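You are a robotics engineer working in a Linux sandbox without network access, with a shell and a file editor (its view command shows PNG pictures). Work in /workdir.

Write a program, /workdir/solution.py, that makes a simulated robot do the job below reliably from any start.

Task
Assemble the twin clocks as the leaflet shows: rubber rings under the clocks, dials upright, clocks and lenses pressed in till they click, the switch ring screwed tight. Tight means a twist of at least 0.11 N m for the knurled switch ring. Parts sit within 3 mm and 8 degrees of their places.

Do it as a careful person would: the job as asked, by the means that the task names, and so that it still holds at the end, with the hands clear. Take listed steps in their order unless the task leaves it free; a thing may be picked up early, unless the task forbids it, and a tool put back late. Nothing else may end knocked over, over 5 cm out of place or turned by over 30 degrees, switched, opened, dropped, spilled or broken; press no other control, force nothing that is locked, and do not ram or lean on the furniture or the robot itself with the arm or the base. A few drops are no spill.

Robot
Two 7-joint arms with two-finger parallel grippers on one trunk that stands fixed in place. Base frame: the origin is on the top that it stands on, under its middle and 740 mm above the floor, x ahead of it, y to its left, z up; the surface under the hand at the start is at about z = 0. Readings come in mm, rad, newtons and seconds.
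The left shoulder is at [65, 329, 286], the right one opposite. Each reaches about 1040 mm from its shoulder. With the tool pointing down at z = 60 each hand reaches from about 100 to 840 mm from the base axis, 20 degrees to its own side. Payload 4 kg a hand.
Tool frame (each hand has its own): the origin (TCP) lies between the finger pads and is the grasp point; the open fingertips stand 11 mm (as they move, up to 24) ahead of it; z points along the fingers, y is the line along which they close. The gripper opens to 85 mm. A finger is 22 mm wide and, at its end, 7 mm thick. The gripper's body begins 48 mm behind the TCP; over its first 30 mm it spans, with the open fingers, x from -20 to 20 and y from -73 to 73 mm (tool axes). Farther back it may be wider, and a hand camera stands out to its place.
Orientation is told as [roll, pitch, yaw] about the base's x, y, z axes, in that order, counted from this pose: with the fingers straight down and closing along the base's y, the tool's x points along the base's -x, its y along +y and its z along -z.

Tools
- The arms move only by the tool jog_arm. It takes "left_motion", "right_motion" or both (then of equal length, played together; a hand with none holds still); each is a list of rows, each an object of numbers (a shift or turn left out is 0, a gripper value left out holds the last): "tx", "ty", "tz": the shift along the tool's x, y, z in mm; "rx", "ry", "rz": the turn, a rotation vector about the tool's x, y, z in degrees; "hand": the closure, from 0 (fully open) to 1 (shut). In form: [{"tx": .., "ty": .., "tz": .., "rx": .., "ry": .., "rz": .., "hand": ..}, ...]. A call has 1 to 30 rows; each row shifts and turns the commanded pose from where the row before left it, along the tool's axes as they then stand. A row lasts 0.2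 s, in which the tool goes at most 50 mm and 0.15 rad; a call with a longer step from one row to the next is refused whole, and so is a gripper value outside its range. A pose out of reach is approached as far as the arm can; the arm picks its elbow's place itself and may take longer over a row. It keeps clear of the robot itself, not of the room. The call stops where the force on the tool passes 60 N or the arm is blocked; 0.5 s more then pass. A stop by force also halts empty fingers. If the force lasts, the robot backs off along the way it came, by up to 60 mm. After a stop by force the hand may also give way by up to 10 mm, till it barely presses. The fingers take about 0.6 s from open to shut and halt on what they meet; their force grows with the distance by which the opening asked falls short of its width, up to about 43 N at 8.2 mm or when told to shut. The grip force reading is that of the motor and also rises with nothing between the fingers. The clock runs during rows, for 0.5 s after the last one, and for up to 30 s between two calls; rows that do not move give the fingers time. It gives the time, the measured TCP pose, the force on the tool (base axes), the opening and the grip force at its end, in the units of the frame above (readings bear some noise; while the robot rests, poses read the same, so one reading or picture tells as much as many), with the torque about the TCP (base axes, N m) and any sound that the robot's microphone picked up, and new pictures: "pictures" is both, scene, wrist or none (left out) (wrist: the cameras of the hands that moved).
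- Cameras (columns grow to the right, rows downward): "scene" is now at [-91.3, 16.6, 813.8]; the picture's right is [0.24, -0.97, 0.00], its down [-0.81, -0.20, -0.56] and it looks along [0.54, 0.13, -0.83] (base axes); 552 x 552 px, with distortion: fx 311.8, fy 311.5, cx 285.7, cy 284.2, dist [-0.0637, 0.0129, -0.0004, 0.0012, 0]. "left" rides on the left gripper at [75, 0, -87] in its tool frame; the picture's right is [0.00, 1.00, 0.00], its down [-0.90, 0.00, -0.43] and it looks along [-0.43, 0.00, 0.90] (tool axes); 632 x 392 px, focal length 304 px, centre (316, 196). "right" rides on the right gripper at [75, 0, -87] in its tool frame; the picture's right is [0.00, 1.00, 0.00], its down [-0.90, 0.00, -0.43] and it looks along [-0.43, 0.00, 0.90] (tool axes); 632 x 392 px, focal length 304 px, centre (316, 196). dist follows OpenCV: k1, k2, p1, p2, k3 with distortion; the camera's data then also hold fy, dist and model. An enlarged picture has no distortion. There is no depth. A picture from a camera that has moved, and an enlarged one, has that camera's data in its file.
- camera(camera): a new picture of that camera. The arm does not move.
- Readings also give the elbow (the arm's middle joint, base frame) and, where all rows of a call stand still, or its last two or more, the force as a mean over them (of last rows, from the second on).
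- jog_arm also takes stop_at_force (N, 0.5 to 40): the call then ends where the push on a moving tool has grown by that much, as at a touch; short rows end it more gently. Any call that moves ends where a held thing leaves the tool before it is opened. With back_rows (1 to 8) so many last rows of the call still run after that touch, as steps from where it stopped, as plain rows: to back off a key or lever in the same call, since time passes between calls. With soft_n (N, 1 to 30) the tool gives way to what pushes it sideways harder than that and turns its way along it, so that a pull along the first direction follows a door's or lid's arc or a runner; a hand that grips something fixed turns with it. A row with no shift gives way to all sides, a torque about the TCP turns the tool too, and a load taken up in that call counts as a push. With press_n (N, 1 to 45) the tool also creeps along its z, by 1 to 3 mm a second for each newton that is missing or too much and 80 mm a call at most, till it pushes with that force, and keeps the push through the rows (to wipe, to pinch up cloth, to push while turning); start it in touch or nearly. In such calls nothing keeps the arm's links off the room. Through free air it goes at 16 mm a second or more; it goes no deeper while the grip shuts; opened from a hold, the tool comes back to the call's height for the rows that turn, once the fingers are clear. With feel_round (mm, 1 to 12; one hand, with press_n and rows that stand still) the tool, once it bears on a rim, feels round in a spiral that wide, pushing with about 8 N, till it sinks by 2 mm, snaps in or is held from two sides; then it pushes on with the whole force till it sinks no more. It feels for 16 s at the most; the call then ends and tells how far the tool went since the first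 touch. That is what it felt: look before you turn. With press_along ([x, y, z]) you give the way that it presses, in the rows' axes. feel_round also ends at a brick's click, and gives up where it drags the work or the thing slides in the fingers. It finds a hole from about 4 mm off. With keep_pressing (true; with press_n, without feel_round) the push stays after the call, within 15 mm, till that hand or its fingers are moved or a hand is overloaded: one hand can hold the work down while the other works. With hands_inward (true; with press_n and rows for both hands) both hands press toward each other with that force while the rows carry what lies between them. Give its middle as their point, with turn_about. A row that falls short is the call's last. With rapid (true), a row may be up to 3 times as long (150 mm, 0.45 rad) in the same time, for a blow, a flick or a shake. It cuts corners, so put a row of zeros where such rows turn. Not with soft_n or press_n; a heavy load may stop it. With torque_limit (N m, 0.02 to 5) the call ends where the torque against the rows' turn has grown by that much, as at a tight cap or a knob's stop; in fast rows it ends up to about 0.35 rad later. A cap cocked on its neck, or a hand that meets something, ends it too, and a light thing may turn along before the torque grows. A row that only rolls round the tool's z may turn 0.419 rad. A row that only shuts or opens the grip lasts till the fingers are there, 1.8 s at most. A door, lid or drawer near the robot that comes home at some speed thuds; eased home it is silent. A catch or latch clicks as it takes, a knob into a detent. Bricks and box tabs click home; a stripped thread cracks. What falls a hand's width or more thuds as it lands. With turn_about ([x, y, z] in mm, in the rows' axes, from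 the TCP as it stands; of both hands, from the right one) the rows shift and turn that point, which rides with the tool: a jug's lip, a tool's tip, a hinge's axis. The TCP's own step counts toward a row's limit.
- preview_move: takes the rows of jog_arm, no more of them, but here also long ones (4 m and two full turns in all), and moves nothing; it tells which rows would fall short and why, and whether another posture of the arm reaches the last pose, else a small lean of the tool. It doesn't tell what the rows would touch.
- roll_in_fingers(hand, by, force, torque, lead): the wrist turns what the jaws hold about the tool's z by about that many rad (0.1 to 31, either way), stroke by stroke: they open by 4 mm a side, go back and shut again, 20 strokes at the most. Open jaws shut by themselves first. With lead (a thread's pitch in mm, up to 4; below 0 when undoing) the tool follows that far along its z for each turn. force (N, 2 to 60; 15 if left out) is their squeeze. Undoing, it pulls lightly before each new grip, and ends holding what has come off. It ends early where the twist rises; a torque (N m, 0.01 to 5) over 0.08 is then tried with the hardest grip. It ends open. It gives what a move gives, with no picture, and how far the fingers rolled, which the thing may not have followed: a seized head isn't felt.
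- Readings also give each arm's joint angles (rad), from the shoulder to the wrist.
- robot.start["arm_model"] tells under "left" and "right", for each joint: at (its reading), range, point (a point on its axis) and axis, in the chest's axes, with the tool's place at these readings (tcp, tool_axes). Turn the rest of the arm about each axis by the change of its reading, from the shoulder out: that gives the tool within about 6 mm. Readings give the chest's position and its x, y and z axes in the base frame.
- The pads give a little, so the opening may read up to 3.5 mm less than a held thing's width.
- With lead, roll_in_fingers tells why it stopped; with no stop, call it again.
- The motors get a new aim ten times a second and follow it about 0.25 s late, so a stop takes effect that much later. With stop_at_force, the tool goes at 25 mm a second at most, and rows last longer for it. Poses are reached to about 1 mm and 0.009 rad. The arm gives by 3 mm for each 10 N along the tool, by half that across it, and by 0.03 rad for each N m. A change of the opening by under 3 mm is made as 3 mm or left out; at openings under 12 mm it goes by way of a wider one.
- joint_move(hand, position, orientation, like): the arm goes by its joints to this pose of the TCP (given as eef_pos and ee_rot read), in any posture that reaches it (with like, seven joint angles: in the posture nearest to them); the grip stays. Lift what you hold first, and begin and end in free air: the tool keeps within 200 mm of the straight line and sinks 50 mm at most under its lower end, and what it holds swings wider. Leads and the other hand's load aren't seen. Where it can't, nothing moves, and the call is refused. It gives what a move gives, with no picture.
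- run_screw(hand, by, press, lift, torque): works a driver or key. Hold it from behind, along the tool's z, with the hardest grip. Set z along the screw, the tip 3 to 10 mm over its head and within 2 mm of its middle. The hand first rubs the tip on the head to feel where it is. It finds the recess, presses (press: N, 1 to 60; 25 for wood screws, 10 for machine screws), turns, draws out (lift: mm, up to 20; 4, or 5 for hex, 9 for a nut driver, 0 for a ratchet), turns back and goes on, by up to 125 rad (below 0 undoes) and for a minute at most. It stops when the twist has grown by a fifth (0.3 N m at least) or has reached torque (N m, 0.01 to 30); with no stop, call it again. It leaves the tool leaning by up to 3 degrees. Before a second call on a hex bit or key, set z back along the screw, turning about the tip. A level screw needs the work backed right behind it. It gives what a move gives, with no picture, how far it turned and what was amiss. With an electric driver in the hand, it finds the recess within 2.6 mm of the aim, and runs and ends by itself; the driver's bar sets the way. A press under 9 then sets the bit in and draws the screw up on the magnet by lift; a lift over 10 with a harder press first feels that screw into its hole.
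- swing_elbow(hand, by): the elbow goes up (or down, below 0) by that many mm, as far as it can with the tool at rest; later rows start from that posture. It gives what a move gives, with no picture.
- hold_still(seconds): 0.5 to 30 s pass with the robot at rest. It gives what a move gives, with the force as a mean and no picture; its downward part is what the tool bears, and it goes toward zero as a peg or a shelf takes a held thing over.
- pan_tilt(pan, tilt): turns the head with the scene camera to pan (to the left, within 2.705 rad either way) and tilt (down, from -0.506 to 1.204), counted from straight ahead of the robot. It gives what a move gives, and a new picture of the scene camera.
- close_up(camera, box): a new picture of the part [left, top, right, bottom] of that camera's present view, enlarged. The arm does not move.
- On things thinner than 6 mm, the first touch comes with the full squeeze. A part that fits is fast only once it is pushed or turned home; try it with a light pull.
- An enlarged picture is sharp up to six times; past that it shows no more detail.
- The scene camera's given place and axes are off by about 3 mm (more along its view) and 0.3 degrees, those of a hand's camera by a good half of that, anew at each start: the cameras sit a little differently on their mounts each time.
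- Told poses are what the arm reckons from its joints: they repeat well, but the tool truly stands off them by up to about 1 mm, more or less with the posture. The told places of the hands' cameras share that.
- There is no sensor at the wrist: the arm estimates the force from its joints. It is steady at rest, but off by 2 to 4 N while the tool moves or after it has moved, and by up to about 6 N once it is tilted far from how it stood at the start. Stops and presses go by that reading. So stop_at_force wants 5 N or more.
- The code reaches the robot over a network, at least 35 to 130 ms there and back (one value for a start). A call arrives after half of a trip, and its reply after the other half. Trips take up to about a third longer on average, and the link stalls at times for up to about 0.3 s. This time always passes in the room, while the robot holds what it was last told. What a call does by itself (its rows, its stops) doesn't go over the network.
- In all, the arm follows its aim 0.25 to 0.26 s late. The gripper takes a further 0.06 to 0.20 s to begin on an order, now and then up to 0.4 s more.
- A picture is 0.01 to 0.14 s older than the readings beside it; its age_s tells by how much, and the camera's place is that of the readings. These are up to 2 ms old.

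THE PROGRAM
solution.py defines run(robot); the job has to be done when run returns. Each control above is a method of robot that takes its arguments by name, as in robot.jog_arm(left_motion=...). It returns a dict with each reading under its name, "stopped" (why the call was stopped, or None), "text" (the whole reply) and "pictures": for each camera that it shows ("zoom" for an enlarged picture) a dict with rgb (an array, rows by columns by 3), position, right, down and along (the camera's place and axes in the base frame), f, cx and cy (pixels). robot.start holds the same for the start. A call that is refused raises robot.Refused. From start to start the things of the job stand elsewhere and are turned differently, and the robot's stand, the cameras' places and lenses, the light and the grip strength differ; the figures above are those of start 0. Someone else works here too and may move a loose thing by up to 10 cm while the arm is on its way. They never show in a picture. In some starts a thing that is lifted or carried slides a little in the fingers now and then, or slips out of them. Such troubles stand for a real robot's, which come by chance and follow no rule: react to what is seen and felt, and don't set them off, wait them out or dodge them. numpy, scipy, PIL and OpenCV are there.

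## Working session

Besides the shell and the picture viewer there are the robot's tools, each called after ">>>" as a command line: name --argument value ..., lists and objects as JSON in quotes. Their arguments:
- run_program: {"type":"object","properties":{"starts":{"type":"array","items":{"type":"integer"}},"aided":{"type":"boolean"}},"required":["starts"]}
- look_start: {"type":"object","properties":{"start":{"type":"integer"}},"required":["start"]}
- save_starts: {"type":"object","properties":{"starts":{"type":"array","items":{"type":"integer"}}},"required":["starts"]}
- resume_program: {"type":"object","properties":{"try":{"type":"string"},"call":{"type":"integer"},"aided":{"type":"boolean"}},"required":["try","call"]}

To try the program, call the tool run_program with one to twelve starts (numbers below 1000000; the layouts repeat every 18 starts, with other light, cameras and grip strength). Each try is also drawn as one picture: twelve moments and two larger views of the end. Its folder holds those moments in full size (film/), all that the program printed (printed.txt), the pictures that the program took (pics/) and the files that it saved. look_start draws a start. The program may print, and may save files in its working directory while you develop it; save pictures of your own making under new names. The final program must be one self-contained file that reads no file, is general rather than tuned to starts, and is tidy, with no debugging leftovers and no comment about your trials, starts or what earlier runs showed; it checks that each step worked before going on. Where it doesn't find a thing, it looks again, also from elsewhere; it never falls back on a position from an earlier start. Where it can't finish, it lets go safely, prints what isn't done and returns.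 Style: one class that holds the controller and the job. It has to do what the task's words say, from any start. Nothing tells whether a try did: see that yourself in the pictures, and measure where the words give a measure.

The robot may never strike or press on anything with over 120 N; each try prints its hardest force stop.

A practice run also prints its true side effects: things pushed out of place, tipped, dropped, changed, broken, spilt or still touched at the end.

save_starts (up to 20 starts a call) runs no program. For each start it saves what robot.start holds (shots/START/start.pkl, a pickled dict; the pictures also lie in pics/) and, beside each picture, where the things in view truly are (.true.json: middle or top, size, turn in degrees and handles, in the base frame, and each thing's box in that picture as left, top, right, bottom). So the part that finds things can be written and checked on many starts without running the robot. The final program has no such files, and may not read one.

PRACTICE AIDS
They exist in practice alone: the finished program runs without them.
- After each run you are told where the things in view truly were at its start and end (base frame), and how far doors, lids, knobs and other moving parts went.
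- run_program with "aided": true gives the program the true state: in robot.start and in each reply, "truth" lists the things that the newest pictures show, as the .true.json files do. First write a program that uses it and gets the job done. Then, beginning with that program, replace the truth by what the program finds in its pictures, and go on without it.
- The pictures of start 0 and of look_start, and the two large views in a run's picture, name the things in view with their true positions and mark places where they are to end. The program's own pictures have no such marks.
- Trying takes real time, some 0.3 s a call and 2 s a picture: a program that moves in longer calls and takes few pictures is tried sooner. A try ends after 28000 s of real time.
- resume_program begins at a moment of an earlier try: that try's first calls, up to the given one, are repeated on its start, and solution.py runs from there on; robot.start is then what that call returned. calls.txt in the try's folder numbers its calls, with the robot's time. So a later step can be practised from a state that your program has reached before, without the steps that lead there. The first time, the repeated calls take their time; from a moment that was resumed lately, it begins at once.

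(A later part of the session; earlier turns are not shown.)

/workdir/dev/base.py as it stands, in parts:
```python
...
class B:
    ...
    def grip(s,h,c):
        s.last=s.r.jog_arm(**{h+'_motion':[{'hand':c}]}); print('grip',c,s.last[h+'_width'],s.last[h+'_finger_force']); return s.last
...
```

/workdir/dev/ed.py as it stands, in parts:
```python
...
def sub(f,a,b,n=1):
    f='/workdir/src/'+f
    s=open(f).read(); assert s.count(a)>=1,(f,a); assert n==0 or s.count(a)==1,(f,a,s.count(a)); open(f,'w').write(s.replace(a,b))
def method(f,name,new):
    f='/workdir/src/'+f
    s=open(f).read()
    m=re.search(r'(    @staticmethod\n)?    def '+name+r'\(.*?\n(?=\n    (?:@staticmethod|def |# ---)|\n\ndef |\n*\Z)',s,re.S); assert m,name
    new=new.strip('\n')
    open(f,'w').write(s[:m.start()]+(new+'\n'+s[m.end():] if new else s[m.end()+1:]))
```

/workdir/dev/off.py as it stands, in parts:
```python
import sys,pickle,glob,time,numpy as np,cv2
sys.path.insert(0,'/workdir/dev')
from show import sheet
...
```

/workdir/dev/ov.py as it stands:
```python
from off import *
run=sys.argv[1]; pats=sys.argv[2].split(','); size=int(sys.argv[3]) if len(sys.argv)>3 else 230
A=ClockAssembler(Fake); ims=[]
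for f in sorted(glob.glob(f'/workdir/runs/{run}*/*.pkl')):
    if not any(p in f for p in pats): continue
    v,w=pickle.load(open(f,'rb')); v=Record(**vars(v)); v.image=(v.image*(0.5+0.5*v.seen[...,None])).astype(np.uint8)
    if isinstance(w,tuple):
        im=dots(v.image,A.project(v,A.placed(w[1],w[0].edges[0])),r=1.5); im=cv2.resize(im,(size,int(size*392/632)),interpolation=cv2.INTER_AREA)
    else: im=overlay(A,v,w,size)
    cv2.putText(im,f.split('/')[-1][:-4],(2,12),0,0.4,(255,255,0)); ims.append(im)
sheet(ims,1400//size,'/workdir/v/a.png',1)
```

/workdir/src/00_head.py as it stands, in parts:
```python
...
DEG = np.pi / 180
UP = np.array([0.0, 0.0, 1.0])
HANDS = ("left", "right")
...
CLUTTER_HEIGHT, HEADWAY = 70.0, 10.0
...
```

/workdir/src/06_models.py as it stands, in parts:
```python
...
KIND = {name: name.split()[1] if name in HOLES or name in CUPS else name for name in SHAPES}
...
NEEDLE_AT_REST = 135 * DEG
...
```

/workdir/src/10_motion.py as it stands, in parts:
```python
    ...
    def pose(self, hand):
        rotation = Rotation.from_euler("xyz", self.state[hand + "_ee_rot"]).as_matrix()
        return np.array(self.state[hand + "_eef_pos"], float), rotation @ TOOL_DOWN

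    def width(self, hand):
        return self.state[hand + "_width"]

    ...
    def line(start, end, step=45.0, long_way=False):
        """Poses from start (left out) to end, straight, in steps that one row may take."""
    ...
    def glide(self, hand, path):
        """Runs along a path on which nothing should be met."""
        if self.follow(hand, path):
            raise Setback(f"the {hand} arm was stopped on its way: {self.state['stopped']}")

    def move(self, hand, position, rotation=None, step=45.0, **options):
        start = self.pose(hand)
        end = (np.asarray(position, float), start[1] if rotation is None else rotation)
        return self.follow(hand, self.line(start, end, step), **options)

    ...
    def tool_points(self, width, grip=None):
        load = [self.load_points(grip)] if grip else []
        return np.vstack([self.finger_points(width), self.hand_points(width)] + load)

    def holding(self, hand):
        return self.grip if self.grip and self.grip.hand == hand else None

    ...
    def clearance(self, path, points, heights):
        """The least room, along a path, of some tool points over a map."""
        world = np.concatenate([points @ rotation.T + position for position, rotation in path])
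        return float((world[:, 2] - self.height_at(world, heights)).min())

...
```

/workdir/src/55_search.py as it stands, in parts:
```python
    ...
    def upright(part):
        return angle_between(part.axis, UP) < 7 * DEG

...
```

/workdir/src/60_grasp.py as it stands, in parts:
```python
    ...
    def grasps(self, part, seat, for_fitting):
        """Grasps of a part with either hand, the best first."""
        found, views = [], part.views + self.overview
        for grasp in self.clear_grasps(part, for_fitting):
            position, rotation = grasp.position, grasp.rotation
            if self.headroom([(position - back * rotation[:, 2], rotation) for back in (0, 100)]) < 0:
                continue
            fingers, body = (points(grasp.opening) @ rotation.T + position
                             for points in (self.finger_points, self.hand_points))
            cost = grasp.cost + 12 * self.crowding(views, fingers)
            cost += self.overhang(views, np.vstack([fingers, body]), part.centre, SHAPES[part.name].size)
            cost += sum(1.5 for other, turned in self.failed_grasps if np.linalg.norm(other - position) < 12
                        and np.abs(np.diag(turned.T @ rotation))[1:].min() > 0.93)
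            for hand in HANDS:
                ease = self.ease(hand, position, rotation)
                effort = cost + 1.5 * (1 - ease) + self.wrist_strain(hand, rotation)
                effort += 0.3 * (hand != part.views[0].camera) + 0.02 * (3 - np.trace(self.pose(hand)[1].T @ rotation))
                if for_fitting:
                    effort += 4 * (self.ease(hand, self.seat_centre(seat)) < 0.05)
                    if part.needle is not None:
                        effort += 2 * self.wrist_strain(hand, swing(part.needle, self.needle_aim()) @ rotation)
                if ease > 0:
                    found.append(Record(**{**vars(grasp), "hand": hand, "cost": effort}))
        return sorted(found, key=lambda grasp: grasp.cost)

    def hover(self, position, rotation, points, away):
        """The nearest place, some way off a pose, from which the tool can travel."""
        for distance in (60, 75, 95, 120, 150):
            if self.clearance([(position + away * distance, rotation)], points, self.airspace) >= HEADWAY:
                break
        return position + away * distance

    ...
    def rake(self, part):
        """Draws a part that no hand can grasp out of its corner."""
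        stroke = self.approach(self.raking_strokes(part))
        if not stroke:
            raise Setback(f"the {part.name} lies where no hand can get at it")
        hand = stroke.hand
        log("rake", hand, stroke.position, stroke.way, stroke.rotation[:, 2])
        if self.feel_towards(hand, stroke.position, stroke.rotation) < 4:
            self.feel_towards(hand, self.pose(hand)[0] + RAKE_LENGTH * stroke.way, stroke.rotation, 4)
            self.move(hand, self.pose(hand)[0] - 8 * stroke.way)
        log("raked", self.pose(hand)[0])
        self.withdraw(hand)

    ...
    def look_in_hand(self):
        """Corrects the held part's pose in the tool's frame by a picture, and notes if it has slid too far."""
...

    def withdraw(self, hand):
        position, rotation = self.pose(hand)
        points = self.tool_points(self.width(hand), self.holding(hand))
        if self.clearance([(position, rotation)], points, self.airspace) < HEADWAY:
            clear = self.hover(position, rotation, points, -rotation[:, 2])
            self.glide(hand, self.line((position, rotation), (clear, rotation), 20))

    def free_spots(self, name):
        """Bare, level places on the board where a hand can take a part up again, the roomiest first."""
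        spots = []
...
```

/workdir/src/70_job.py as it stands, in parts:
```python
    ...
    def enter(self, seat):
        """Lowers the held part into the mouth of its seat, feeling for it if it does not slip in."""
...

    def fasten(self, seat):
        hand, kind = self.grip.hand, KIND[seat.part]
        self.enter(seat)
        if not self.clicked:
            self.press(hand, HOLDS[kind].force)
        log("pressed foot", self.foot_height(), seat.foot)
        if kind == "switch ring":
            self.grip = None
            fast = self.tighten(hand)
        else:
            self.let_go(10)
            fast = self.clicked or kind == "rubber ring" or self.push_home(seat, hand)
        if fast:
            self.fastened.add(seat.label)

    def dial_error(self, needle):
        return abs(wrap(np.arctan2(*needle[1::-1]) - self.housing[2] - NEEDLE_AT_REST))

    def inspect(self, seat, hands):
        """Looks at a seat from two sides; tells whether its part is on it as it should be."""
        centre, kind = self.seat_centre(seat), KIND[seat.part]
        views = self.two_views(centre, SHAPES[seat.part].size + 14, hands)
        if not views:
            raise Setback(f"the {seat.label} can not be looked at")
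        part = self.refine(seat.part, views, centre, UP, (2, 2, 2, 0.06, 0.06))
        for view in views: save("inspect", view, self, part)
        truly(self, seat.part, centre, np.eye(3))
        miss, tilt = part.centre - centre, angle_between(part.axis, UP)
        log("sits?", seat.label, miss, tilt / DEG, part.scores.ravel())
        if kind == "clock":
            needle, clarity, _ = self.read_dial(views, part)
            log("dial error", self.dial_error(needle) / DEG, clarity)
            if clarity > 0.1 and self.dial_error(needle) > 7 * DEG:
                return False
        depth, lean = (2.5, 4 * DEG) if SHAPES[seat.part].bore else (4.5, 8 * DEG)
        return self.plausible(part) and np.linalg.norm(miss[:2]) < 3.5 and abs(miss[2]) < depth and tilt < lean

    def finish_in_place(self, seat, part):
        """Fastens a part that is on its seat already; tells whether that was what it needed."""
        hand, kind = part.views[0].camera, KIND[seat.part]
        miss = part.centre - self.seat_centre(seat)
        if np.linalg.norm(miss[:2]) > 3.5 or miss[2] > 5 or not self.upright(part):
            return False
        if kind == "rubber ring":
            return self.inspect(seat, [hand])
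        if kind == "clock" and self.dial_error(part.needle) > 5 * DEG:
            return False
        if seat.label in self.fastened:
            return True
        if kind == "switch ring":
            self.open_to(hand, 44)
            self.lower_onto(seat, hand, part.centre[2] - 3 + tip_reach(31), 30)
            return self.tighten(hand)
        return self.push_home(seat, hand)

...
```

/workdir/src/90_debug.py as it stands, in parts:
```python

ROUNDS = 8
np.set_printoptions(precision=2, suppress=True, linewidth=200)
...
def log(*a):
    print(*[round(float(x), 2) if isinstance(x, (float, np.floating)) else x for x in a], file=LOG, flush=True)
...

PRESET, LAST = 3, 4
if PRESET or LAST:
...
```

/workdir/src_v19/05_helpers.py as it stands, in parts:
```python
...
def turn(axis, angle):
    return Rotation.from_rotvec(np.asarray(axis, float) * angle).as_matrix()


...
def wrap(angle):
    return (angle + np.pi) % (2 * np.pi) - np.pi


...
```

```bash
cd /workdir && awk '$1>60 && $1<170' runs/024_start20/joints.txt | cut -c1-170; grep -h "^down\|   touch" runs/02[1-8]*/log.txt | cut -c1-70 | head -70
```

```text
65.3 r 1 [154. 140. 111.] [ 0.  0. -1.] -160 [ 1.18  0.64 -0.3   1.67  0.24  0.87 -1.23] [ 162. -100.  624.]
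70.2 r 10 [ 39. 196. 101.] [ 0.87  0.14 -0.48] -172 [ 1.75  1.2  -0.72  1.4   1.43  1.85 -2.69] [ -1.  56. 442.]
71.1 r 1 [ 38. 195. 100.] [ 0.87  0.13 -0.48] -171 [ 1.75  1.21 -0.72  1.38  1.42  1.85 -2.68] [ -2.  57. 440.]
78.3 r 4 [173. 218.  28.] [ 0.87  0.14 -0.48] -171 [ 1.59  1.24 -0.48  1.5   1.53  1.55 -2.71] [ 58.  66. 427.]
79.7 r 4 [176. 218.  26.] [ 0.87  0.14 -0.48] -171 [ 1.59  1.24 -0.48  1.5   1.53  1.54 -2.71] [ 60.  67. 426.]
81.0 r 4 [ 40. 194.  98.] [ 0.87  0.14 -0.48] -171 [ 1.74  1.2  -0.72  1.39  1.43  1.85 -2.69] [ -0.  57. 440.]
82.2 r 3 [-10. 187. 125.] [ 0.87  0.13 -0.48] -171 [ 1.77  1.25 -0.9   1.3   1.49  2.04 -2.68] [-13.  62. 421.]
83.3 r 2 [-10. 187. 125.] [ 0.87  0.13 -0.48] -171 [ 1.78  1.25 -0.9   1.3   1.49  2.04 -2.68] [-14.  62. 421.]
86.2 r 8 [289. 188. 231.] [ 0.87  0.14 -0.48] -171 [ 1.31  0.76 -0.54  1.7   1.48  1.47 -2.39] [139. -52. 592.]
102.7 r 2 [ 350. -560.  180.] [-0.01  0.01 -1.  ] -70 [-1.33  0.46 -0.9   1.92  0.43  0.98  2.15] [  97. -510.  664.]
109.9 r 17 [150. 148. 114.] [ 0.01 -0.01 -1.  ] -70 [ 0.95  0.76 -0.73  1.62  0.59  1.    0.04] [ 232. -100.  593.]
112.0 r 3 [265. 179. 120.] [ 0.    0.01 -1.  ] -70 [ 0.81  0.86 -0.72  1.38  0.59  1.11  0.31] [ 283. -106.  564.]
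117.7 r 12 [265.  98. 147.] [ 0.  0. -1.] 20 [ 0.49  0.87 -1.15  1.63  0.85  1.21  1.66] [ 345. -188.  561.]
123.3 r 1 [264.  98. 147.] [ 0.  0. -1.] 21 [ 0.49  0.87 -1.16  1.63  0.85  1.22  1.66] [ 345. -188.  561.]
124.9 r 5 [126. 206. 116.] [ 0.54  0.1  -0.84] 11 [ 1.34  0.9  -0.74  1.56  1.2   1.33  0.81] [140. -13. 551.]
125.9 r 1 [124. 206. 115.] [ 0.54  0.11 -0.83] 11 [ 1.34  0.9  -0.75  1.58  1.22  1.33  0.78] [141. -13. 550.]
131.0 r 3 [179. 218.  32.] [ 0.54  0.1  -0.84] 11 [ 1.29  1.04 -0.66  1.57  1.34  1.19  0.75] [168.  14. 503.]
132.2 r 3 [179. 218.  32.] [ 0.54  0.11 -0.84] 11 [ 1.28  1.03 -0.66  1.59  1.35  1.18  0.74] [168.  13. 504.]
133.3 r 3 [127. 204. 111.] [ 0.54  0.11 -0.84] 11 [ 1.35  0.9  -0.73  1.58  1.21  1.31  0.79] [139. -14. 552.]
139.1 r 25 [ 351. -560.  183.] [ 0.01 -0.   -1.  ] -70 [-1.45  0.55 -1.13  1.92  0.58  1.04  2.  ] [  76. -545.  647.]
146.6 r 17 [153. 149. 118.] [-0. -0. -1.] -70 [ 0.92  0.77 -0.77  1.62  0.61  1.01  0.04] [ 241. -104.  591.]
148.1 r 3 [267. 178. 118.] [-0. -0. -1.] -70 [ 0.8   0.88 -0.75  1.37  0.61  1.13  0.3 ] [ 289. -106.  558.]
153.0 r 12 [264.  98. 148.] [ 0.    0.01 -1.  ] 20 [ 0.48  0.88 -1.19  1.64  0.87  1.23  1.64] [ 350. -190.  557.]
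164.3 r 26 [ 42. 189. 102.] [ 0.85  0.16 -0.49] -168 [ 1.72  1.19 -0.75  1.46  1.44  1.84 -2.69] [ 10.  55. 448.]
165.3 r 1 [ 43. 190. 103.] [ 0.85  0.17 -0.5 ] -169 [ 1.71  1.18 -0.75  1.47  1.45  1.83 -2.71] [ 12.  54. 451.]
down [ 6.26 -7.44 43.69] [0.3, -1.1, 1.3]
down [ 19.74 -31.15  42.43] [0.3, 1.5, 1.6]
down [ 6.57 -9.4  42.14] [1.1, -0.2, 1.3]
down [ 19.98 -31.1   42.25] [1.9, 1.5, 1.2]
down [ 75.4  -98.18  65.7 ] [1.0, -1.9, -1.1]
   touch [ 0.73 -0.48  4.75] [-0.1, 0.8, -0.2] stopped in row 5 (right
down [ 0.32 -0.78 58.54] [2.1, 0.2, -1.4]
   touch [ 0.2 -0.1  0.3] [1.6, 1.0, 1.3] stopped in row 2 (left hand)
   touch [ -1.   -0.6 -11.9] [0.2, -1.7, -0.4] stopped in row 2 (right
   touch [ -0.9  -0.6 -11.9] [-0.8, -0.2, -1.5] stopped in row 4 (righ
   touch [  0.   0. -12.] [1.8, 1.4, 0.0] stopped in row 2 (right hand
   touch [ -0.1   0.  -12. ] [2.1, 0.8, -0.6] stopped in row 4 (right 
   touch [0.17 0.14 2.66] [0.5, -0.1, -0.2] stopped in row 5 (left han
   touch [4.86 0.99 3.12] [0.3, -1.0, 2.1] stopped in row 4 (left hand
   touch [1.86 0.29 2.42] [-0.3, -1.2, 1.8] stopped in row 3 (left han
   touch [2.76 0.29 3.52] [0.0, -1.1, 2.5] stopped in row 2 (left hand
   touch [2.56 0.29 2.42] [0.6, -1.7, -0.3] stopped in row 3 (left han
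down [2.56 0.29 2.42] [0.6, -1.7, -0.3]
   touch [ 0.37 -0.19  4.48] [0.8, 0.7, 1.6] stopped in row 5 (right h
   touch [0.74 0.07 3.59] [-0.1, 0.4, 0.4] stopped in row 5 (right han
   touch [ 0.58 -1.08  1.29] [0.1, 0.6, 0.7] stopped in row 7 (right h
   touch [ 1.18 -0.08  1.49] [-0.6, -0.7, 0.4] stopped in row 1 (right
   touch [ 0.63 -0.22  2.52] [0.4, 0.7, 1.8] stopped in row 5 (left ha
   touch [ 0.3   0.38 16.17] [0.5, 0.7, -0.7] stopped in row 8 (right 
   touch [ 0.51 -0.01  4.22] [2.5, -2.1, -0.6] stopped in row 5 (right
   touch [0.19 0.48 4.4 ] [2.9, 0.6, 2.5] stopped in row 6 (right hand
   touch [-4.62  0.99  4.44] [1.3, -2.1, -2.1] stopped in row 4 (right
down [-2.22  1.49  2.24] [-1.2, 1.0, 1.2]
   touch [-2.5   0.5   4.26] [0.4, -0.2, -2.1] stopped in row 3 (right
down [-2.1   0.6   3.96] [-1.4, 1.8, 3.5]
   touch [ 0.37 -0.12 -0.99] [-0.9, -2.2, -2.1] stopped in row 5 (left
   touch [0.5  0.18 4.59] [-0.9, -1.8, 2.6] stopped in row 5 (right ha
   touch [-0.53 -0.2   6.91] [0.6, -1.2, 1.5] stopped in row 5 (right 
   touch [  0.1  -0.1 -11.9] [-0.6, -0.7, 3.5] stopped in row 2 (right
   touch [  0.1  -0.1 -11.7] [-2.3, -2.5, 1.5] stopped in row 4 (right
   touch [  0.   -0.1 -11.9] [-2.3, -3.2, -0.2] stopped in row 2 (righ
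   touch [  0.1   0.1 -11.7] [-1.3, -2.7, -5.2] stopped in row 5 (righ
   touch [ -0.2  -0.5 -11.9] [-1.8, -3.7, 2.2] stopped in row 2 (right
   touch [ -0.1  -0.4 -11.9] [-2.2, -4.1, 2.7] stopped in row 4 (right
   touch [  0.1  -0.1 -11.8] [0.4, -4.0, 1.6] stopped in row 2 (right 
   touch [  0.2   0.2 -11.6] [-2.2, -5.0, 1.4] stopped in row 4 (right
   touch [ -0.2   0.  -11.8] [-1.1, 0.6, -1.4] stopped in row 2 (left 
   touch [  0.    0.2 -11.4] [-1.0, -0.6, -7.0] stopped in row 4 (left
   touch [ -0.2   0.  -11. ] [-4.0, 0.6, -6.2] stopped in row 2 (left 
   touch [ 1.5 -1.  -6.6] [-1.9, -0.1, -6.4] stopped in row 6 (left ha
   touch [ 0.8  0.1 -5.6] [-4.6, 0.2, -5.9] stopped in row 4 (left han
   touch [ 0.5 -0.2 -6.1] [-1.9, 0.4, -7.2] stopped in row 3 (left han
   touch [ -0.3  -0.2 -11.9] [-2.6, -3.0, -0.1] stopped in row 2 (righ
   touch [ -0.1  -0.3 -11.7] [-3.9, -3.7, 0.2] stopped in row 4 (right
   touch [ 0.02 -0.08  2.35] [-1.2, -0.9, 4.8] stopped in row 7 (right
```

```bash
cd /workdir && ls runs/024_start20/*.pkl | head -5; python dev/ov.py 024 start20/001,start20/002,start20/003 400; cd dev; cp ../v/a.png ../v/b.png; python pics.py 024_start20 38 110 340
```

```text
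runs/024_start20/001_confirm.pkl
runs/024_start20/002_confirm.pkl
runs/024_start20/003_confirm.pkl
runs/024_start20/004_inhand.pkl
runs/024_start20/005_confirm.pkl
```

View /workdir/v/a.png

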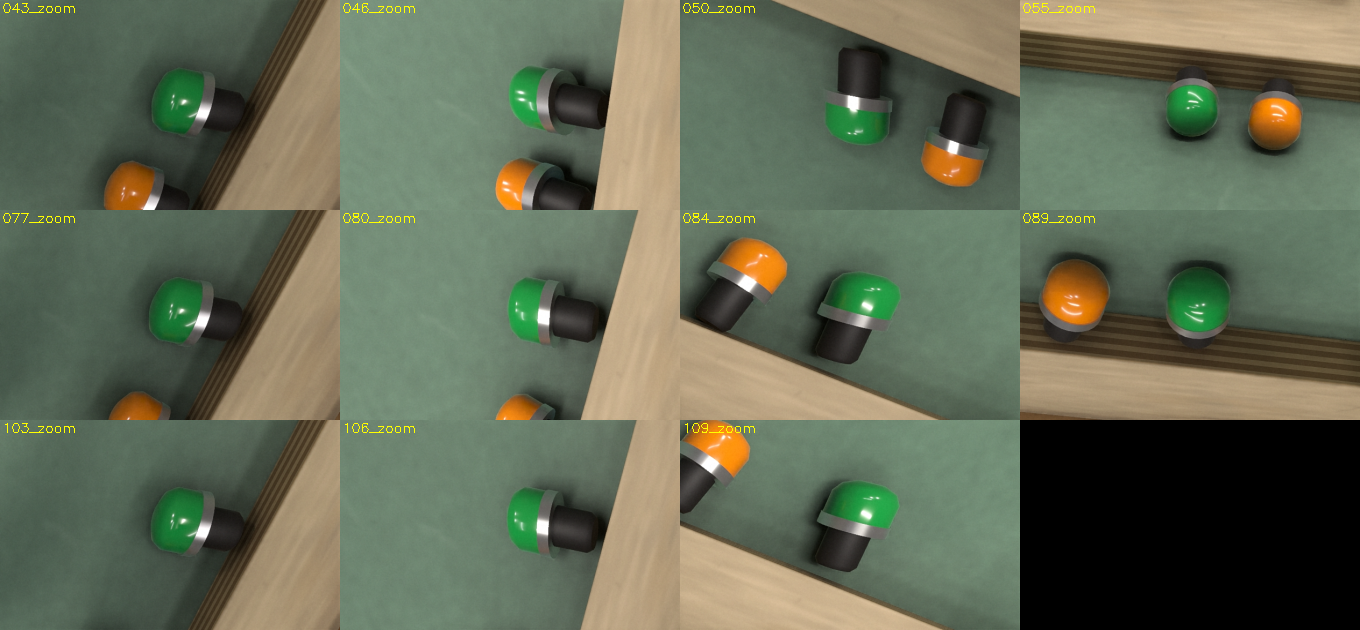

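```bash
cd /workdir && python - <<'E'
import sys; sys.path.insert(0,'/workdir/dev')
from ed import *
method('60_grasp.py','withdraw','''
    def withdraw(self, hand):
        """Draws a hand back along its fingers; the robot may stop once as a thing leaves them."""
        position, rotation = self.pose(hand)
        points = self.tool_points(self.width(hand), self.holding(hand))
        clear = self.hover(position, rotation, points, -rotation[:, 2])
        if self.move(hand, clear, rotation, 20):
            self.glide(hand, self.line(self.pose(hand), (clear, rotation), 20))
''')
sub('70_job.py','''        for hand in HANDS:
            self.withdraw(hand)
''','''        for hand in HANDS:
            points = self.tool_points(self.width(hand), self.holding(hand))
            if self.clearance([self.pose(hand)], points, self.airspace) < 3 * HEADWAY:
                self.withdraw(hand)
''')
method('70_job.py','dial_error','''
    def dial_error(self, needle):
        return wrap(np.arctan2(*needle[1::-1]) - self.housing[2] - NEEDLE_AT_REST)
''')
sub('70_job.py','self.dial_error(needle) > 7 * DEG','abs(self.dial_error(needle)) > 7 * DEG')
sub('70_job.py','self.dial_error(part.needle) > 5 * DEG','abs(self.dial_error(part.needle)) > 6.5 * DEG')
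sub('70_job.py','''    def fasten(self, seat):
        hand, kind = self.grip.hand, KIND[seat.part]
        self.enter(seat)
''','''    def square_dial(self):
        """Takes a last look at a clock in its cup, as it may have turned in the fingers, and sets its dial upright."""
        self.look_in_hand()
        position, rotation = self.pose(self.grip.hand)
        error = self.dial_error(rotation @ self.grip.needle)
        log("square", error / DEG)
        if abs(error) > 1.5 * DEG:
            self.move(self.grip.hand, position, turn(UP, -error) @ rotation)

    def fasten(self, seat):
        hand, kind = self.grip.hand, KIND[seat.part]
        self.enter(seat)
        if kind == "clock":
            self.square_dial()
''')
E
sed -i 's/^ROUNDS = 8/ROUNDS = 12/; s/^PRESET, LAST = 3, 4/PRESET, LAST = 0, 0/' src/90_debug.py; sh build.sh; cat dev/sum.sh; rm -rf src_v19; cp -r src src_v29
```

```text
for d in /workdir/runs/$1*/; do echo "== $(basename $d) obj $(grep -c objection $d/log.txt) jm $(grep -c joint_move $d/calls.txt) exam $(grep -c ^examine $d/log.txt)"; grep -E "^(-----|Setback|set down|rake |track|Traceback)" $d/log.txt | grep -v "^track" | sed -E 's/ arm was stopped on its way: stopped in/:/; s/the commanded.*//' | cut -c1-${2:-110} | awk '/^-----/{printf "[%s %d] ", $2, $NF; next}{printf "\n   %s ", $0}'; echo; done
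```

>>> run_program --starts '[111,112,113,114,115,116]' --aided true

```text
start 111: the program ran to its end; ended at 494 s after 337 calls; force stops 0; side effects: none; picture: runs/029_start111/film.png
truly, at the start (base frame, mm): clock housing middle [319.0, 150.0, 59.0], turned -90.0 degrees; rubber mounting ring middle [361.0, 385.0, 24.0], turned -90.0 degrees; rubber mounting ring middle [361.0, 293.0, 24.0], turned -90.0 degrees; green lamp lens middle [222.0, 316.0, 30.0], turned -88.0 degrees; orange lamp lens middle [295.0, 329.0, 30.0], turned 93.0 degrees; blue lamp lens middle [214.0, 387.0, 30.0], turned 89.0 degrees; black speedometer middle [394.0, -95.0, 42.0], turned -53.0 degrees; white rev counter middle [413.0, 6.0, 42.0], turned 3.0 degrees; knurled switch ring middle [266.0, -30.0, 23.0], turned -90.0 degrees; clocks leaflet middle [574.0, 182.0, 133.0], turned -90.0 degrees; clock parts board middle [321.0, 150.0, 13.0], turned -90.0 degrees
truly, at the end (base frame, mm): clock housing middle [319.0, 150.0, 59.0], turned -90.0 degrees; rubber mounting ring middle [369.0, 100.0, 100.0], turned -88.0 degrees; rubber mounting ring middle [369.0, 200.0, 100.0], turned -88.0 degrees; green lamp lens middle [303.0, 186.0, 79.0], turned -89.0 degrees; orange lamp lens middle [303.0, 150.0, 79.0], turned 92.0 degrees; blue lamp lens middle [303.0, 114.0, 79.0], turned 103.0 degrees; black speedometer middle [369.0, 200.0, 95.0], turned -89.0 degrees; white rev counter middle [369.0, 100.0, 95.0], turned -90.0 degrees; knurled switch ring middle [252.0, 150.0, 91.0], turned -90.0 degrees; yellow duster middle [359.0, -393.0, 22.0], its own corners [[418.0, -370.0, 5.0], [465.0, -434.0, 17.0], [309.0, -335.0, 43.0], [354.0,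 -303.0, 1.0]], 20% lying open; water tub middle [516.0, 650.0, 28.0], turned -90.0 degrees; clock parts board middle [321.0, 150.0, 13.0], turned -90.0 degrees; clocks leaflet middle [574.0, 182.0, 133.0], turned -90.0 degrees
The twin clocks are assembled.

start 112: the program ran to its end; ended at 467 s after 327 calls; force stops 0; side effects: none; picture: runs/029_start112/film.png
truly, at the start (base frame, mm): clock housing middle [319.0, 0.0, 59.0], turned -90.0 degrees; rubber mounting ring middle [399.0, 237.0, 24.0], turned 86.0 degrees; rubber mounting ring middle [361.0, 143.0, 24.0], turned -90.0 degrees; green lamp lens middle [300.0, 169.0, 30.0], turned -172.0 degrees; orange lamp lens middle [216.0, 192.0, 30.0], turned 150.0 degrees; blue lamp lens middle [261.0, 235.0, 30.0], turned -90.0 degrees; black speedometer middle [343.0, -250.0, 42.0], turned 154.0 degrees; white rev counter middle [366.0, -145.0, 42.0], turned -115.0 degrees; knurled switch ring middle [266.0, -180.0, 23.0], turned -90.0 degrees; clocks leaflet middle [564.0, -71.0, 133.0], turned -86.0 degrees; clock parts board middle [321.0, 0.0, 13.0], turned -90.0 degrees
truly, at the end (base frame, mm): clock housing middle [319.0, 0.0, 59.0], turned -90.0 degrees; rubber mounting ring middle [369.0, -49.0, 100.0], turned 83.0 degrees; rubber mounting ring middle [369.0, 50.0, 100.0], turned -91.0 degrees; green lamp lens middle [303.0, 36.0, 79.0], turned -172.0 degrees; orange lamp lens middle [303.0, 0.0, 79.0], turned 150.0 degrees; blue lamp lens middle [303.0, -36.0, 79.0], turned -91.0 degrees; black speedometer middle [369.0, 50.0, 95.0], turned -90.0 degrees; white rev counter middle [369.0, -50.0, 95.0], turned -90.0 degrees; knurled switch ring middle [252.0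, 0.0, 91.0], turned -89.0 degrees; yellow duster middle [359.0, -543.0, 22.0], its own corners [[418.0, -520.0, 5.0], [465.0, -584.0, 17.0], [309.0, -485.0, 43.0], [354.0, -453.0, 1.0]], 20% lying open; water tub middle [516.0, 500.0, 28.0], turned -90.0 degrees
The twin clocks are assembled.

start 113: the program ran to its end; ended at 582 s after 391 calls; force stops 0; side effects: none; picture: runs/029_start113/film.png
truly, at the start (base frame, mm): clock housing middle [319.0, 50.0, 59.0], turned -90.0 degrees; rubber mounting ring middle [381.0, 292.0, 24.0], turned -78.0 degrees; rubber mounting ring middle [361.0, 193.0, 24.0], turned -90.0 degrees; green lamp lens middle [216.0, 229.0, 30.0], turned 87.0 degrees; orange lamp lens middle [289.0, 195.0, 30.0], turned -173.0 degrees; blue lamp lens middle [261.0, 285.0, 30.0], turned -90.0 degrees; black speedometer middle [348.0, -189.0, 42.0], turned -102.0 degrees; white rev counter middle [428.0, -112.0, 42.0], turned -13.0 degrees; knurled switch ring middle [266.0, -130.0, 23.0], turned -90.0 degrees; clocks leaflet middle [589.0, 55.0, 133.0], turned -93.0 degrees; clock parts board middle [321.0, 50.0, 13.0], turned -90.0 degrees
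truly, at the end (base frame, mm): clock housing middle [319.0, 50.0, 59.0], turned -90.0 degrees; rubber mounting ring middle [369.0, 100.0, 100.0], turned -77.0 degrees; rubber mounting ring middle [369.0, 1.0, 100.0], turned -90.0 degrees; green lamp lens middle [303.0, 86.0, 79.0], turned 87.0 degrees; orange lamp lens middle [303.0, 50.0, 79.0], turned -173.0 degrees; blue lamp lens middle [303.0, 14.0, 79.0], turned -89.0 degrees; black speedometer middle [369.0, 100.0, 95.0], turned -90.0 degrees; white rev counter middle [369.0, 0.0, 95.0], turned -90.0 degrees; knurled switch ring middle [252.0, 50.0, 91.0], turned -89.0 degrees; yellow duster middle [359.0, -493.0, 22.0], its own corners [[418.0, -470.0, 5.0], [465.0, -534.0, 17.0], [309.0, -435.0, 43.0], [354.0, -403.0, 1.0]], 20% lying open; water tub middle [516.0, 550.0, 28.0], turned -90.0 degrees
The twin clocks are assembled.

start 114: the program ran to its end; ended at 578 s after 392 calls; force stops 0; side effects: none; picture: runs/029_start114/film.png
truly, at the start (base frame, mm): clock housing middle [295.0, 35.0, 59.0], turned 75.0 degrees; rubber mounting ring middle [339.0, 280.0, 24.0], turned 149.0 degrees; rubber mounting ring middle [384.0, 197.0, 24.0], turned 177.0 degrees; green lamp lens middle [223.0, 245.0, 30.0], turned -92.0 degrees; orange lamp lens middle [222.0, 200.0, 30.0], turned -92.0 degrees; blue lamp lens middle [131.0, 287.0, 12.0], turned -123.0 degrees; black speedometer middle [229.0, -196.0, 42.0], turned 13.0 degrees; white rev counter middle [424.0, -163.0, 27.0], turned 92.0 degrees; knurled switch ring middle [217.0, -125.0, 23.0], turned -92.0 degrees; clocks leaflet middle [549.0, 162.0, 133.0], turned -85.0 degrees; clock parts board middle [277.0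, 53.0, 13.0], turned -92.0 degrees
truly, at the end (base frame, mm): clock housing middle [295.0, 35.0, 59.0], turned 75.0 degrees; rubber mounting ring middle [234.0, 0.0, 100.0], turned 148.0 degrees; rubber mounting ring middle [259.0, 96.0, 100.0], turned 176.0 degrees; green lamp lens middle [301.0, -4.0, 79.0], turned -91.0 degrees; orange lamp lens middle [310.0, 31.0, 79.0], turned -92.0 degrees; blue lamp lens middle [320.0, 66.0, 79.0], turned -117.0 degrees; black speedometer middle [234.0, 0.0, 95.0], turned 75.0 degrees; white rev counter middle [259.0, 96.0, 95.0], turned 75.0 degrees; knurled switch ring middle [359.0, 18.0, 91.0], turned -91.0 degrees; yellow duster middle [309.0, -493.0, 22.0], its own corners [[368.0, -470.0, 5.0], [415.0, -534.0, 17.0], [259.0, -435.0, 43.0], [304.0, -403.0, 1.0]], 20% lying open; water tub middle [466.0, 550.0, 28.0], turned -90.0 degrees
The twin clocks are assembled.

start 115: the program ran to its end; ended at 631 s after 446 calls; force stops 0; side effects: none; picture: runs/029_start115/film.png
truly, at the start (base frame, mm): clock housing middle [319.0, 100.0, 59.0], turned -90.0 degrees; rubber mounting ring middle [425.0, 341.0, 24.0], turned 117.0 degrees; rubber mounting ring middle [361.0, 243.0, 24.0], turned -90.0 degrees; green lamp lens middle [309.0, 344.0, 30.0], turned -165.0 degrees; orange lamp lens middle [296.0, 303.0, 30.0], turned 44.0 degrees; blue lamp lens middle [199.0, 301.0, 12.0], turned -140.0 degrees; black speedometer middle [309.0, -148.0, 42.0], turned 79.0 degrees; white rev counter middle [464.0, -44.0, 30.0], turned 160.0 degrees; knurled switch ring middle [266.0, -80.0, 23.0], turned -90.0 degrees; clocks leaflet middle [586.0, 104.0, 133.0], turned -89.0 degrees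; clock parts board middle [321.0, 100.0, 13.0], turned -90.0 degrees; water tub middle [516.0, 600.0, 28.0], turned -90.0 degrees
truly, at the end (base frame, mm): clock housing middle [319.0, 100.0, 59.0], turned -90.0 degrees; rubber mounting ring middle [369.0, 149.0, 102.0], turned 118.0 degrees; rubber mounting ring middle [370.0, 50.0, 100.0], turned -90.0 degrees; green lamp lens middle [303.0, 136.0, 79.0], turned -165.0 degrees; orange lamp lens middle [303.0, 100.0, 79.0], turned 44.0 degrees; blue lamp lens middle [303.0, 64.0, 79.0], turned -140.0 degrees; black speedometer middle [309.0, -148.0, 42.0], turned 79.0 degrees; white rev counter middle [343.0, -564.0, 26.0], turned 160.0 degrees; knurled switch ring middle [252.0, 100.0, 91.0], turned -87.0 degrees; yellow duster middle [358.0, -443.0, 22.0], its own corners [[418.0, -420.0, 5.0], [465.0, -484.0, 17.0], [308.0, -386.0, 43.0], [354.0, -353.0, 1.0]], 21% lying open; water tub middle [516.0, 600.0, 28.0], turned -90.0 degrees
Not done: black clock, white clock

start 116: the program ran to its end; ended at 15 s after 10 calls; force stops 0; side effects: none; picture: runs/029_start116/film.png
truly, at the start (base frame, mm): clock housing middle [267.0, 62.0, 59.0], turned -85.0 degrees; rubber mounting ring middle [255.0, 310.0, 24.0], turned -40.0 degrees; rubber mounting ring middle [370.0, 245.0, 21.0], turned 9.0 degrees; green lamp lens middle [261.0, 226.0, 30.0], turned 154.0 degrees; orange lamp lens middle [135.0, 194.0, 12.0], turned -130.0 degrees; blue lamp lens middle [149.0, 258.0, 30.0], turned -58.0 degrees; black speedometer middle [306.0, -187.0, 42.0], turned 23.0 degrees; white rev counter middle [326.0, -79.0, 42.0], turned -110.0 degrees; knurled switch ring middle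 [229.0, -122.0, 23.0], turned -85.0 degrees; clocks leaflet middle [537.0, 73.0, 133.0], turned -85.0 degrees; clock parts board middle [269.0, 62.0, 13.0], turned -85.0 degrees
truly, at the end (base frame, mm): clock housing middle [267.0, 62.0, 59.0], turned -85.0 degrees; rubber mounting ring middle [255.0, 310.0, 24.0], turned -40.0 degrees; rubber mounting ring middle [370.0, 245.0, 21.0], turned 9.0 degrees; green lamp lens middle [261.0, 226.0, 30.0], turned 154.0 degrees; orange lamp lens middle [135.0, 194.0, 12.0], turned -130.0 degrees; blue lamp lens middle [149.0, 258.0, 30.0], turned -58.0 degrees; black speedometer middle [306.0, -187.0, 42.0], turned 23.0 degrees; white rev counter middle [326.0, -79.0, 42.0], turned -110.0 degrees; knurled switch ring middle [229.0, -122.0, 23.0], turned -85.0 degrees; yellow duster middle [309.0, -443.0, 22.0], its own corners [[368.0, -420.0, 5.0], [415.0, -484.0, 17.0], [259.0, -385.0, 43.0], [304.0, -353.0, 1.0]], 20% lying open; water tub middle [466.0, 600.0, 28.0], turned -90.0 degrees
Not done: green lens, orange lens, blue lens, switch ring, rubber ring under the black clock, rubber ring under the white clock, black clock, white clock
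```

```bash
cd /workdir; cut -c1-250 runs/029_start116/log.txt; cat runs/029_start116/calls.txt; sh dev/sum.sh 029; awk '/^----- rubber/{p=1} p' runs/029_start115/log.txt | grep -v objection | cut -c1-220 | head -120
```

```text
spot housing [262.5  221.     3.14] 0.61
Setback: the housing is not in sight 
Setback: the board is not in sight 
Setback: the board is not in sight 
Setback: the board is not in sight 
1 0.1 s preview_move
2 2.9 s jog_arm
3 3.0 s preview_move
4 6.5 s jog_arm
5 7.6 s pan_tilt
6 8.1 s close_up
7 8.2 s close_up
8 11.6 s pan_tilt
9 13.2 s pan_tilt
10 15.0 s pan_tilt
== 029_start111 obj 2 jm 0 exam 9
[green 41] [orange 78] [blue 121] 
   set down at [320.33   9.81  18.  ] tool z [ 0.    0.34 -0.94] axis [ 0. -0.  1.] [blue 164] [switch 202] [rubber 333] [rubber 371] [black 407] [white 446] 
== 029_start112 obj 0 jm 0 exam 9
[green 41] [orange 77] [blue 119] [switch 158] [rubber 291] 
   Setback: the fingers did not close on the rubber ring  [rubber 315] [rubber 350] [black 387] [white 425] 
== 029_start113 obj 0 jm 2 exam 12
[green 40] [orange 79] [blue 122] [switch 167] [rubber 303] [rubber 384] [black 471] 
   Setback: the fingers did not close on the black clock  [black 495] [white 536] 
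== 029_start114 obj 27 jm 1 exam 10
[green 43] [orange 83] [blue 127] 
   set down at [296.79 196.99  18.  ] tool z [-0.43  0.25 -0.87] axis [-0.  0.  1.] [blue 171] [switch 214] [rubber 358] [rubber 398] [black 433] [white 476] 
   set down at [ 301.1  -163.29   18.  ] tool z [ 0.61 -0.61 -0.51] axis [-0. -0.  1.] [white 523] 
== 029_start115 obj 23 jm 1 exam 10
[green 40] [orange 76] [blue 118] [switch 166] [rubber 360] [rubber 407] [black 457] 
   Setback: there is no place in reach to set the black clock down  [black 498] 
   Setback: there is no place in reach to set the black clock down  [black 508] 
   Setback: there is no place in reach to set the black clock down  [black 513] 
   Setback: there is no place in reach to set the black clock down  [black 518] 
   Setback: there is no place in reach to set the black clock down  [black 523] 
   Setback: there is no place in reach to set the black clock down  [black 528] 
   Setback: there is no place in reach to set the black clock down  [black 533] 
   Setback: there is no place in reach to set the black clock down  [black 538] 
   Setback: there is no place in reach to set the black clock down  [black 543] 
   Setback: there is no place in reach to set the black clock down  [black 548] 
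   Setback: there is no place in reach to set the black clock down  [black 553] 
   Setback: there is no place in reach to set the black clock down  [white 558] 
   Setback: there is no place in reach to set the black clock down  [white 563] 
   Setback: there is no place in reach to set the black clock down  [white 568] 
   Setback: there is no place in reach to set the black clock down  [white 573] 
   Setback: there is no place in reach to set the black clock down  [white 578] 
   Setback: there is no place in reach to set the black clock down  [white 583] 
   Setback: there is no place in reach to set the black clock down  [white 588] 
   Setback: there is no place in reach to set the black clock down  [white 593] 
   Setback: there is no place in reach to set the black clock down  [white 597] 
   Setback: there is no place in reach to set the black clock down  [white 602] 
   Setback: there is no place in reach to set the black clock down  [white 607] 
   Setback: there is no place in reach to set the black clock down  [white 612] 
   Setback: there is no place in reach to set the black clock down  
   Setback: there is no place in reach to set the black clock down  
== 029_start116 obj 0 jm 0 exam 0

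   Setback: the housing is not in sight  
   Setback: the board is not in sight  
   Setback: the board is not in sight  
   Setback: the board is not in sight  
----- rubber ring under the black clock 360.4
survey [ 0.04  1.07 -0.  ] 0.87
survey [ 0.04  1.07 -0.  ] 0.87
examine rubber ring [425.51 340.27  23.  ] -> [424.87 340.51  23.5 ] [-0. -0.  1.] [0.87 0.49 0.86 0.34]
options 24 ['l0.0', 'l0.0', 'l0.0', 'l0.0']
grasp left [ 0.   27.   24.72] [ 0.  0. -1.] tool z [ 0.  0. -1.] x [ 0.49 -0.87  0.  ] 23.7 0.0
confirm [-0.22  0.03 -0.  ] [0.81 0.48] 0.0
closed 6.8 44.1 [0.5, -0.3, 1.7]
width 6.8
sight seat [-0.45  0.4  -0.13] 0.85
width 7.1
in hand [-0.03 -0.39  0.28] [0.26 0.01] lower [-0.1 -0.1  8.6] 0.75
   askew [-1.34 -0.52 10.59] 1.13 0.84
   TRUE [ 1.27 -1.79  5.09] tilt 9 yaw 118.0
width 7.1
enter foot 94.92 95.0 [  1.2   -0.4  119.52] [0.4, 0.4, 0.6] []
press 8 {} [392.5 162.5 125.6] [  1.2   -0.29 119.4 ] [-0.4, 1.6, 4.7] []
pressed foot 87.82 94.5
   TRUE [ 0.58 -0.82  2.  ] tilt 5 yaw 118.0
sits? rubber ring under the black clock [ 0.39 -1.01  1.65] 2.78 [0.89 0.31 0.88 0.38]
----- rubber ring under the white clock 407.7
track [0.39 0.65 0.  ] 0.74 [0.41 0.65 0.  ] 0.74
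survey [0.39 0.65 0.  ] 0.74
track [0.42 0.65 0.  ] 0.74 [0.43 0.66 0.  ] 0.74
survey [0.42 0.65 0.  ] 0.74
examine rubber ring [362.4  241.23  23.  ] -> [360.76 242.64  23.5 ] [-0. -0.  1.] [0.9  0.45 0.92 0.29]
options 30 ['l0.3', 'l0.3', 'l0.3', 'l0.4']
grasp left [ 0.   27.   24.72] [ 0.  0. -1.] tool z [ 0.  0. -1.] x [-0.59 -0.81 -0.  ] 23.7 0.27
confirm [ 0.07 -0.03  0.  ] [0.85 0.34] 0.0
closed 6.8 43.2 [0.1, 0.6, 0.9]
width 6.8
track [-0.31 -0.44  0.  ] 0.76 [ 3.33 -0.09 -0.  ] 0.37
sight seat [-0.31 -0.44  0.14] 0.76
width 6.8
in hand [-0.24 -0.66 -0.93] [0.49 0.31] lower [-0.13 -0.11 -0.32] 0.76
   askew [-3.18  1.14  3.92] 7.98 0.73
   TRUE [-1.17 -0.91 -0.65] tilt 1 yaw -90.0
width 6.8
enter foot 95.01 95.0 [-0.57 -0.11 53.97] [-0.4, -0.7, 0.7] []
press 8 {} [390.1  34.5 124.3] [-0.69  0.   53.97] [-1.5, 1.0, 7.4] []
pressed foot 94.66 94.5
   TRUE [1.89 0.5  0.  ] tilt 0 yaw -90.0
sits? rubber ring under the white clock [ 1.06 -0.47  0.27] 0.9 [0.87 0.39 0.83 0.16]
----- black clock 457.7
track [ 0.69  1.06 -0.  ] 0.61 [0.7  1.07 0.  ] 0.61
survey [ 0.69  1.06 -0.  ] 0.61
examine black clock [465.1  -42.78  35.  ] -> [464.79 -43.99  30.13] [0.91 0.01 0.42] [0.57 0.5  0.53 0.52 0.56 0.46]
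options 0 []
options 30 ['r1.0', 'r1.0', 'r1.2', 'l1.3']
grasp right [11.87  0.   19.56] [-0.77  0.   -0.64] tool z [-0.27 -0.   -0.96] x [-0.96 -0.02  0.27] 73 1.01
confirm [ 0.02  0.07 -0.  ] [0.51 0.53] 0.06
closed 55.2 44.0 [0.1, -0.4, 0.6]
width 55.2
width 55.2
in hand [-0.39  0.09  0.45] [0.56 0.42] lower [-0.43  0.03  0.96] 0.98
   askew [-0.64  0.01  1.03] 0.06 0.98
Setback: there is no place in reach to set the black clock down 
recover width 55.2 [500.6 -43.1 126.7] []
----- black clock 498.7
track [0.7  1.07 0.  ] 0.61 [0.73 1.09 0.  ] 0.61
survey [0.7  1.07 0.  ] 0.61
width 55.2
in hand [-0.41 -0.08  0.07] [0.48 0.4 ] lower [-0.78 -0.01  1.69] 0.9
   askew [-0.41 -0.08  0.07] 0.24 0.88
Setback: there is no place in reach to set the black clock down 
recover width 55.2 [ 348.8 -559.1  177.3] []
----- black clock 508.7
track [0.73 1.08 0.  ] 0.61 [0.75 1.09 0.  ] 0.61
survey [0.73 1.08 0.  ] 0.61
width 55.2
in hand [ 0.07 -0.08  0.06] [0.48 0.4 ] lower [-0.32 -0.05  1.61] 0.9
   askew [ 0.07 -0.08  0.06] 0.13 0.89
Setback: there is no place in reach to set the black clock down 
recover width 55.2 [ 348.8 -559.1  177.3] []
----- black clock 513.5
track [0.74 1.08 0.  ] 0.61 [0.76 1.09 0.  ] 0.61
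survey [0.74 1.08 0.  ] 0.61
width 55.2
in hand [-0.17 -0.08  0.12] [0.49 0.4 ] lower [-0.3  -0.04  0.85] 0.91
   askew [-0.17 -0.08  0.12] 0.13 0.89
Setback: there is no place in reach to set the black clock down 
recover width 55.2 [ 348.7 -559.1  177.3] []
----- black clock 518.5
track [0.74 1.09 0.  ] 0.61 [0.75 1.09 0.  ] 0.61
survey [0.74 1.09 0.  ] 0.61
width 55.2
in hand [0.1  0.01 0.12] [0.49 0.4 ] lower [-0.16 -0.02  0.71] 0.9
   askew [0.1  0.01 0.12] 0.24 0.89
Setback: there is no place in reach to set the black clock down 
recover width 55.2 [ 348.8 -559.1  177.3] []
----- black clock 523.4
track [0.74 1.08 0.  ] 0.61 [0.74 1.09 0.  ] 0.61
survey [0.74 1.08 0.  ] 0.61
width 55.2
in hand [-0.03 -0.05 -0.01] [0.49 0.4 ] lower [-0.2  -0.05  0.69] 0.91
   askew [-0.03 -0.05 -0.01] 0.15 0.9
Setback: there is no place in reach to set the black clock down 
recover width 55.2 [ 348.8 -559.1  177.3] []
----- black clock 528.3
track [0.74 1.08 0.  ] 0.61 [0.75 1.08 0.  ] 0.6
survey [0.74 1.08 0.  ] 0.61
width 55.2
in hand [-0.01 -0.04  0.03] [0.49 0.4 ] lower [-0.18 -0.04  0.7 ] 0.91
   askew [-0.01 -0.04  0.03] 0.02 0.89
Setback: there is no place in reach to set the black clock down 
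recover width 55.2 [ 348.8 -559.1  177.3] []
----- black clock 533.4
track [0.75 1.08 0.  ] 0.62 [0.75 1.09 0.  ] 0.61
survey [0.75 1.08 0.  ] 0.62
width 55.2
in hand [-0.01 -0.03  0.02] [0.49 0.4 ] lower [-0.15 -0.04  0.67] 0.91
   askew [-0.01 -0.03  0.02] 0.02 0.89
Setback: there is no place in reach to set the black clock down 
recover width 55.2 [ 348.8 -559.1  177.3] []
----- black clock 538.2
track [0.72 1.07 0.  ] 0.61 [0.75 1.08 0.  ] 0.6
survey [0.72 1.07 0.  ] 0.61
width 55.2
in hand [-0.01  0.    0.04] [0.49 0.4 ] lower [-0.19 -0.05  0.66] 0.9
   askew [-0.01  0.    0.04] 0.02 0.9
```

```bash
cd /workdir/dev && python pics.py 029_start116 0 20 460 all
```

```text
(no output)
```

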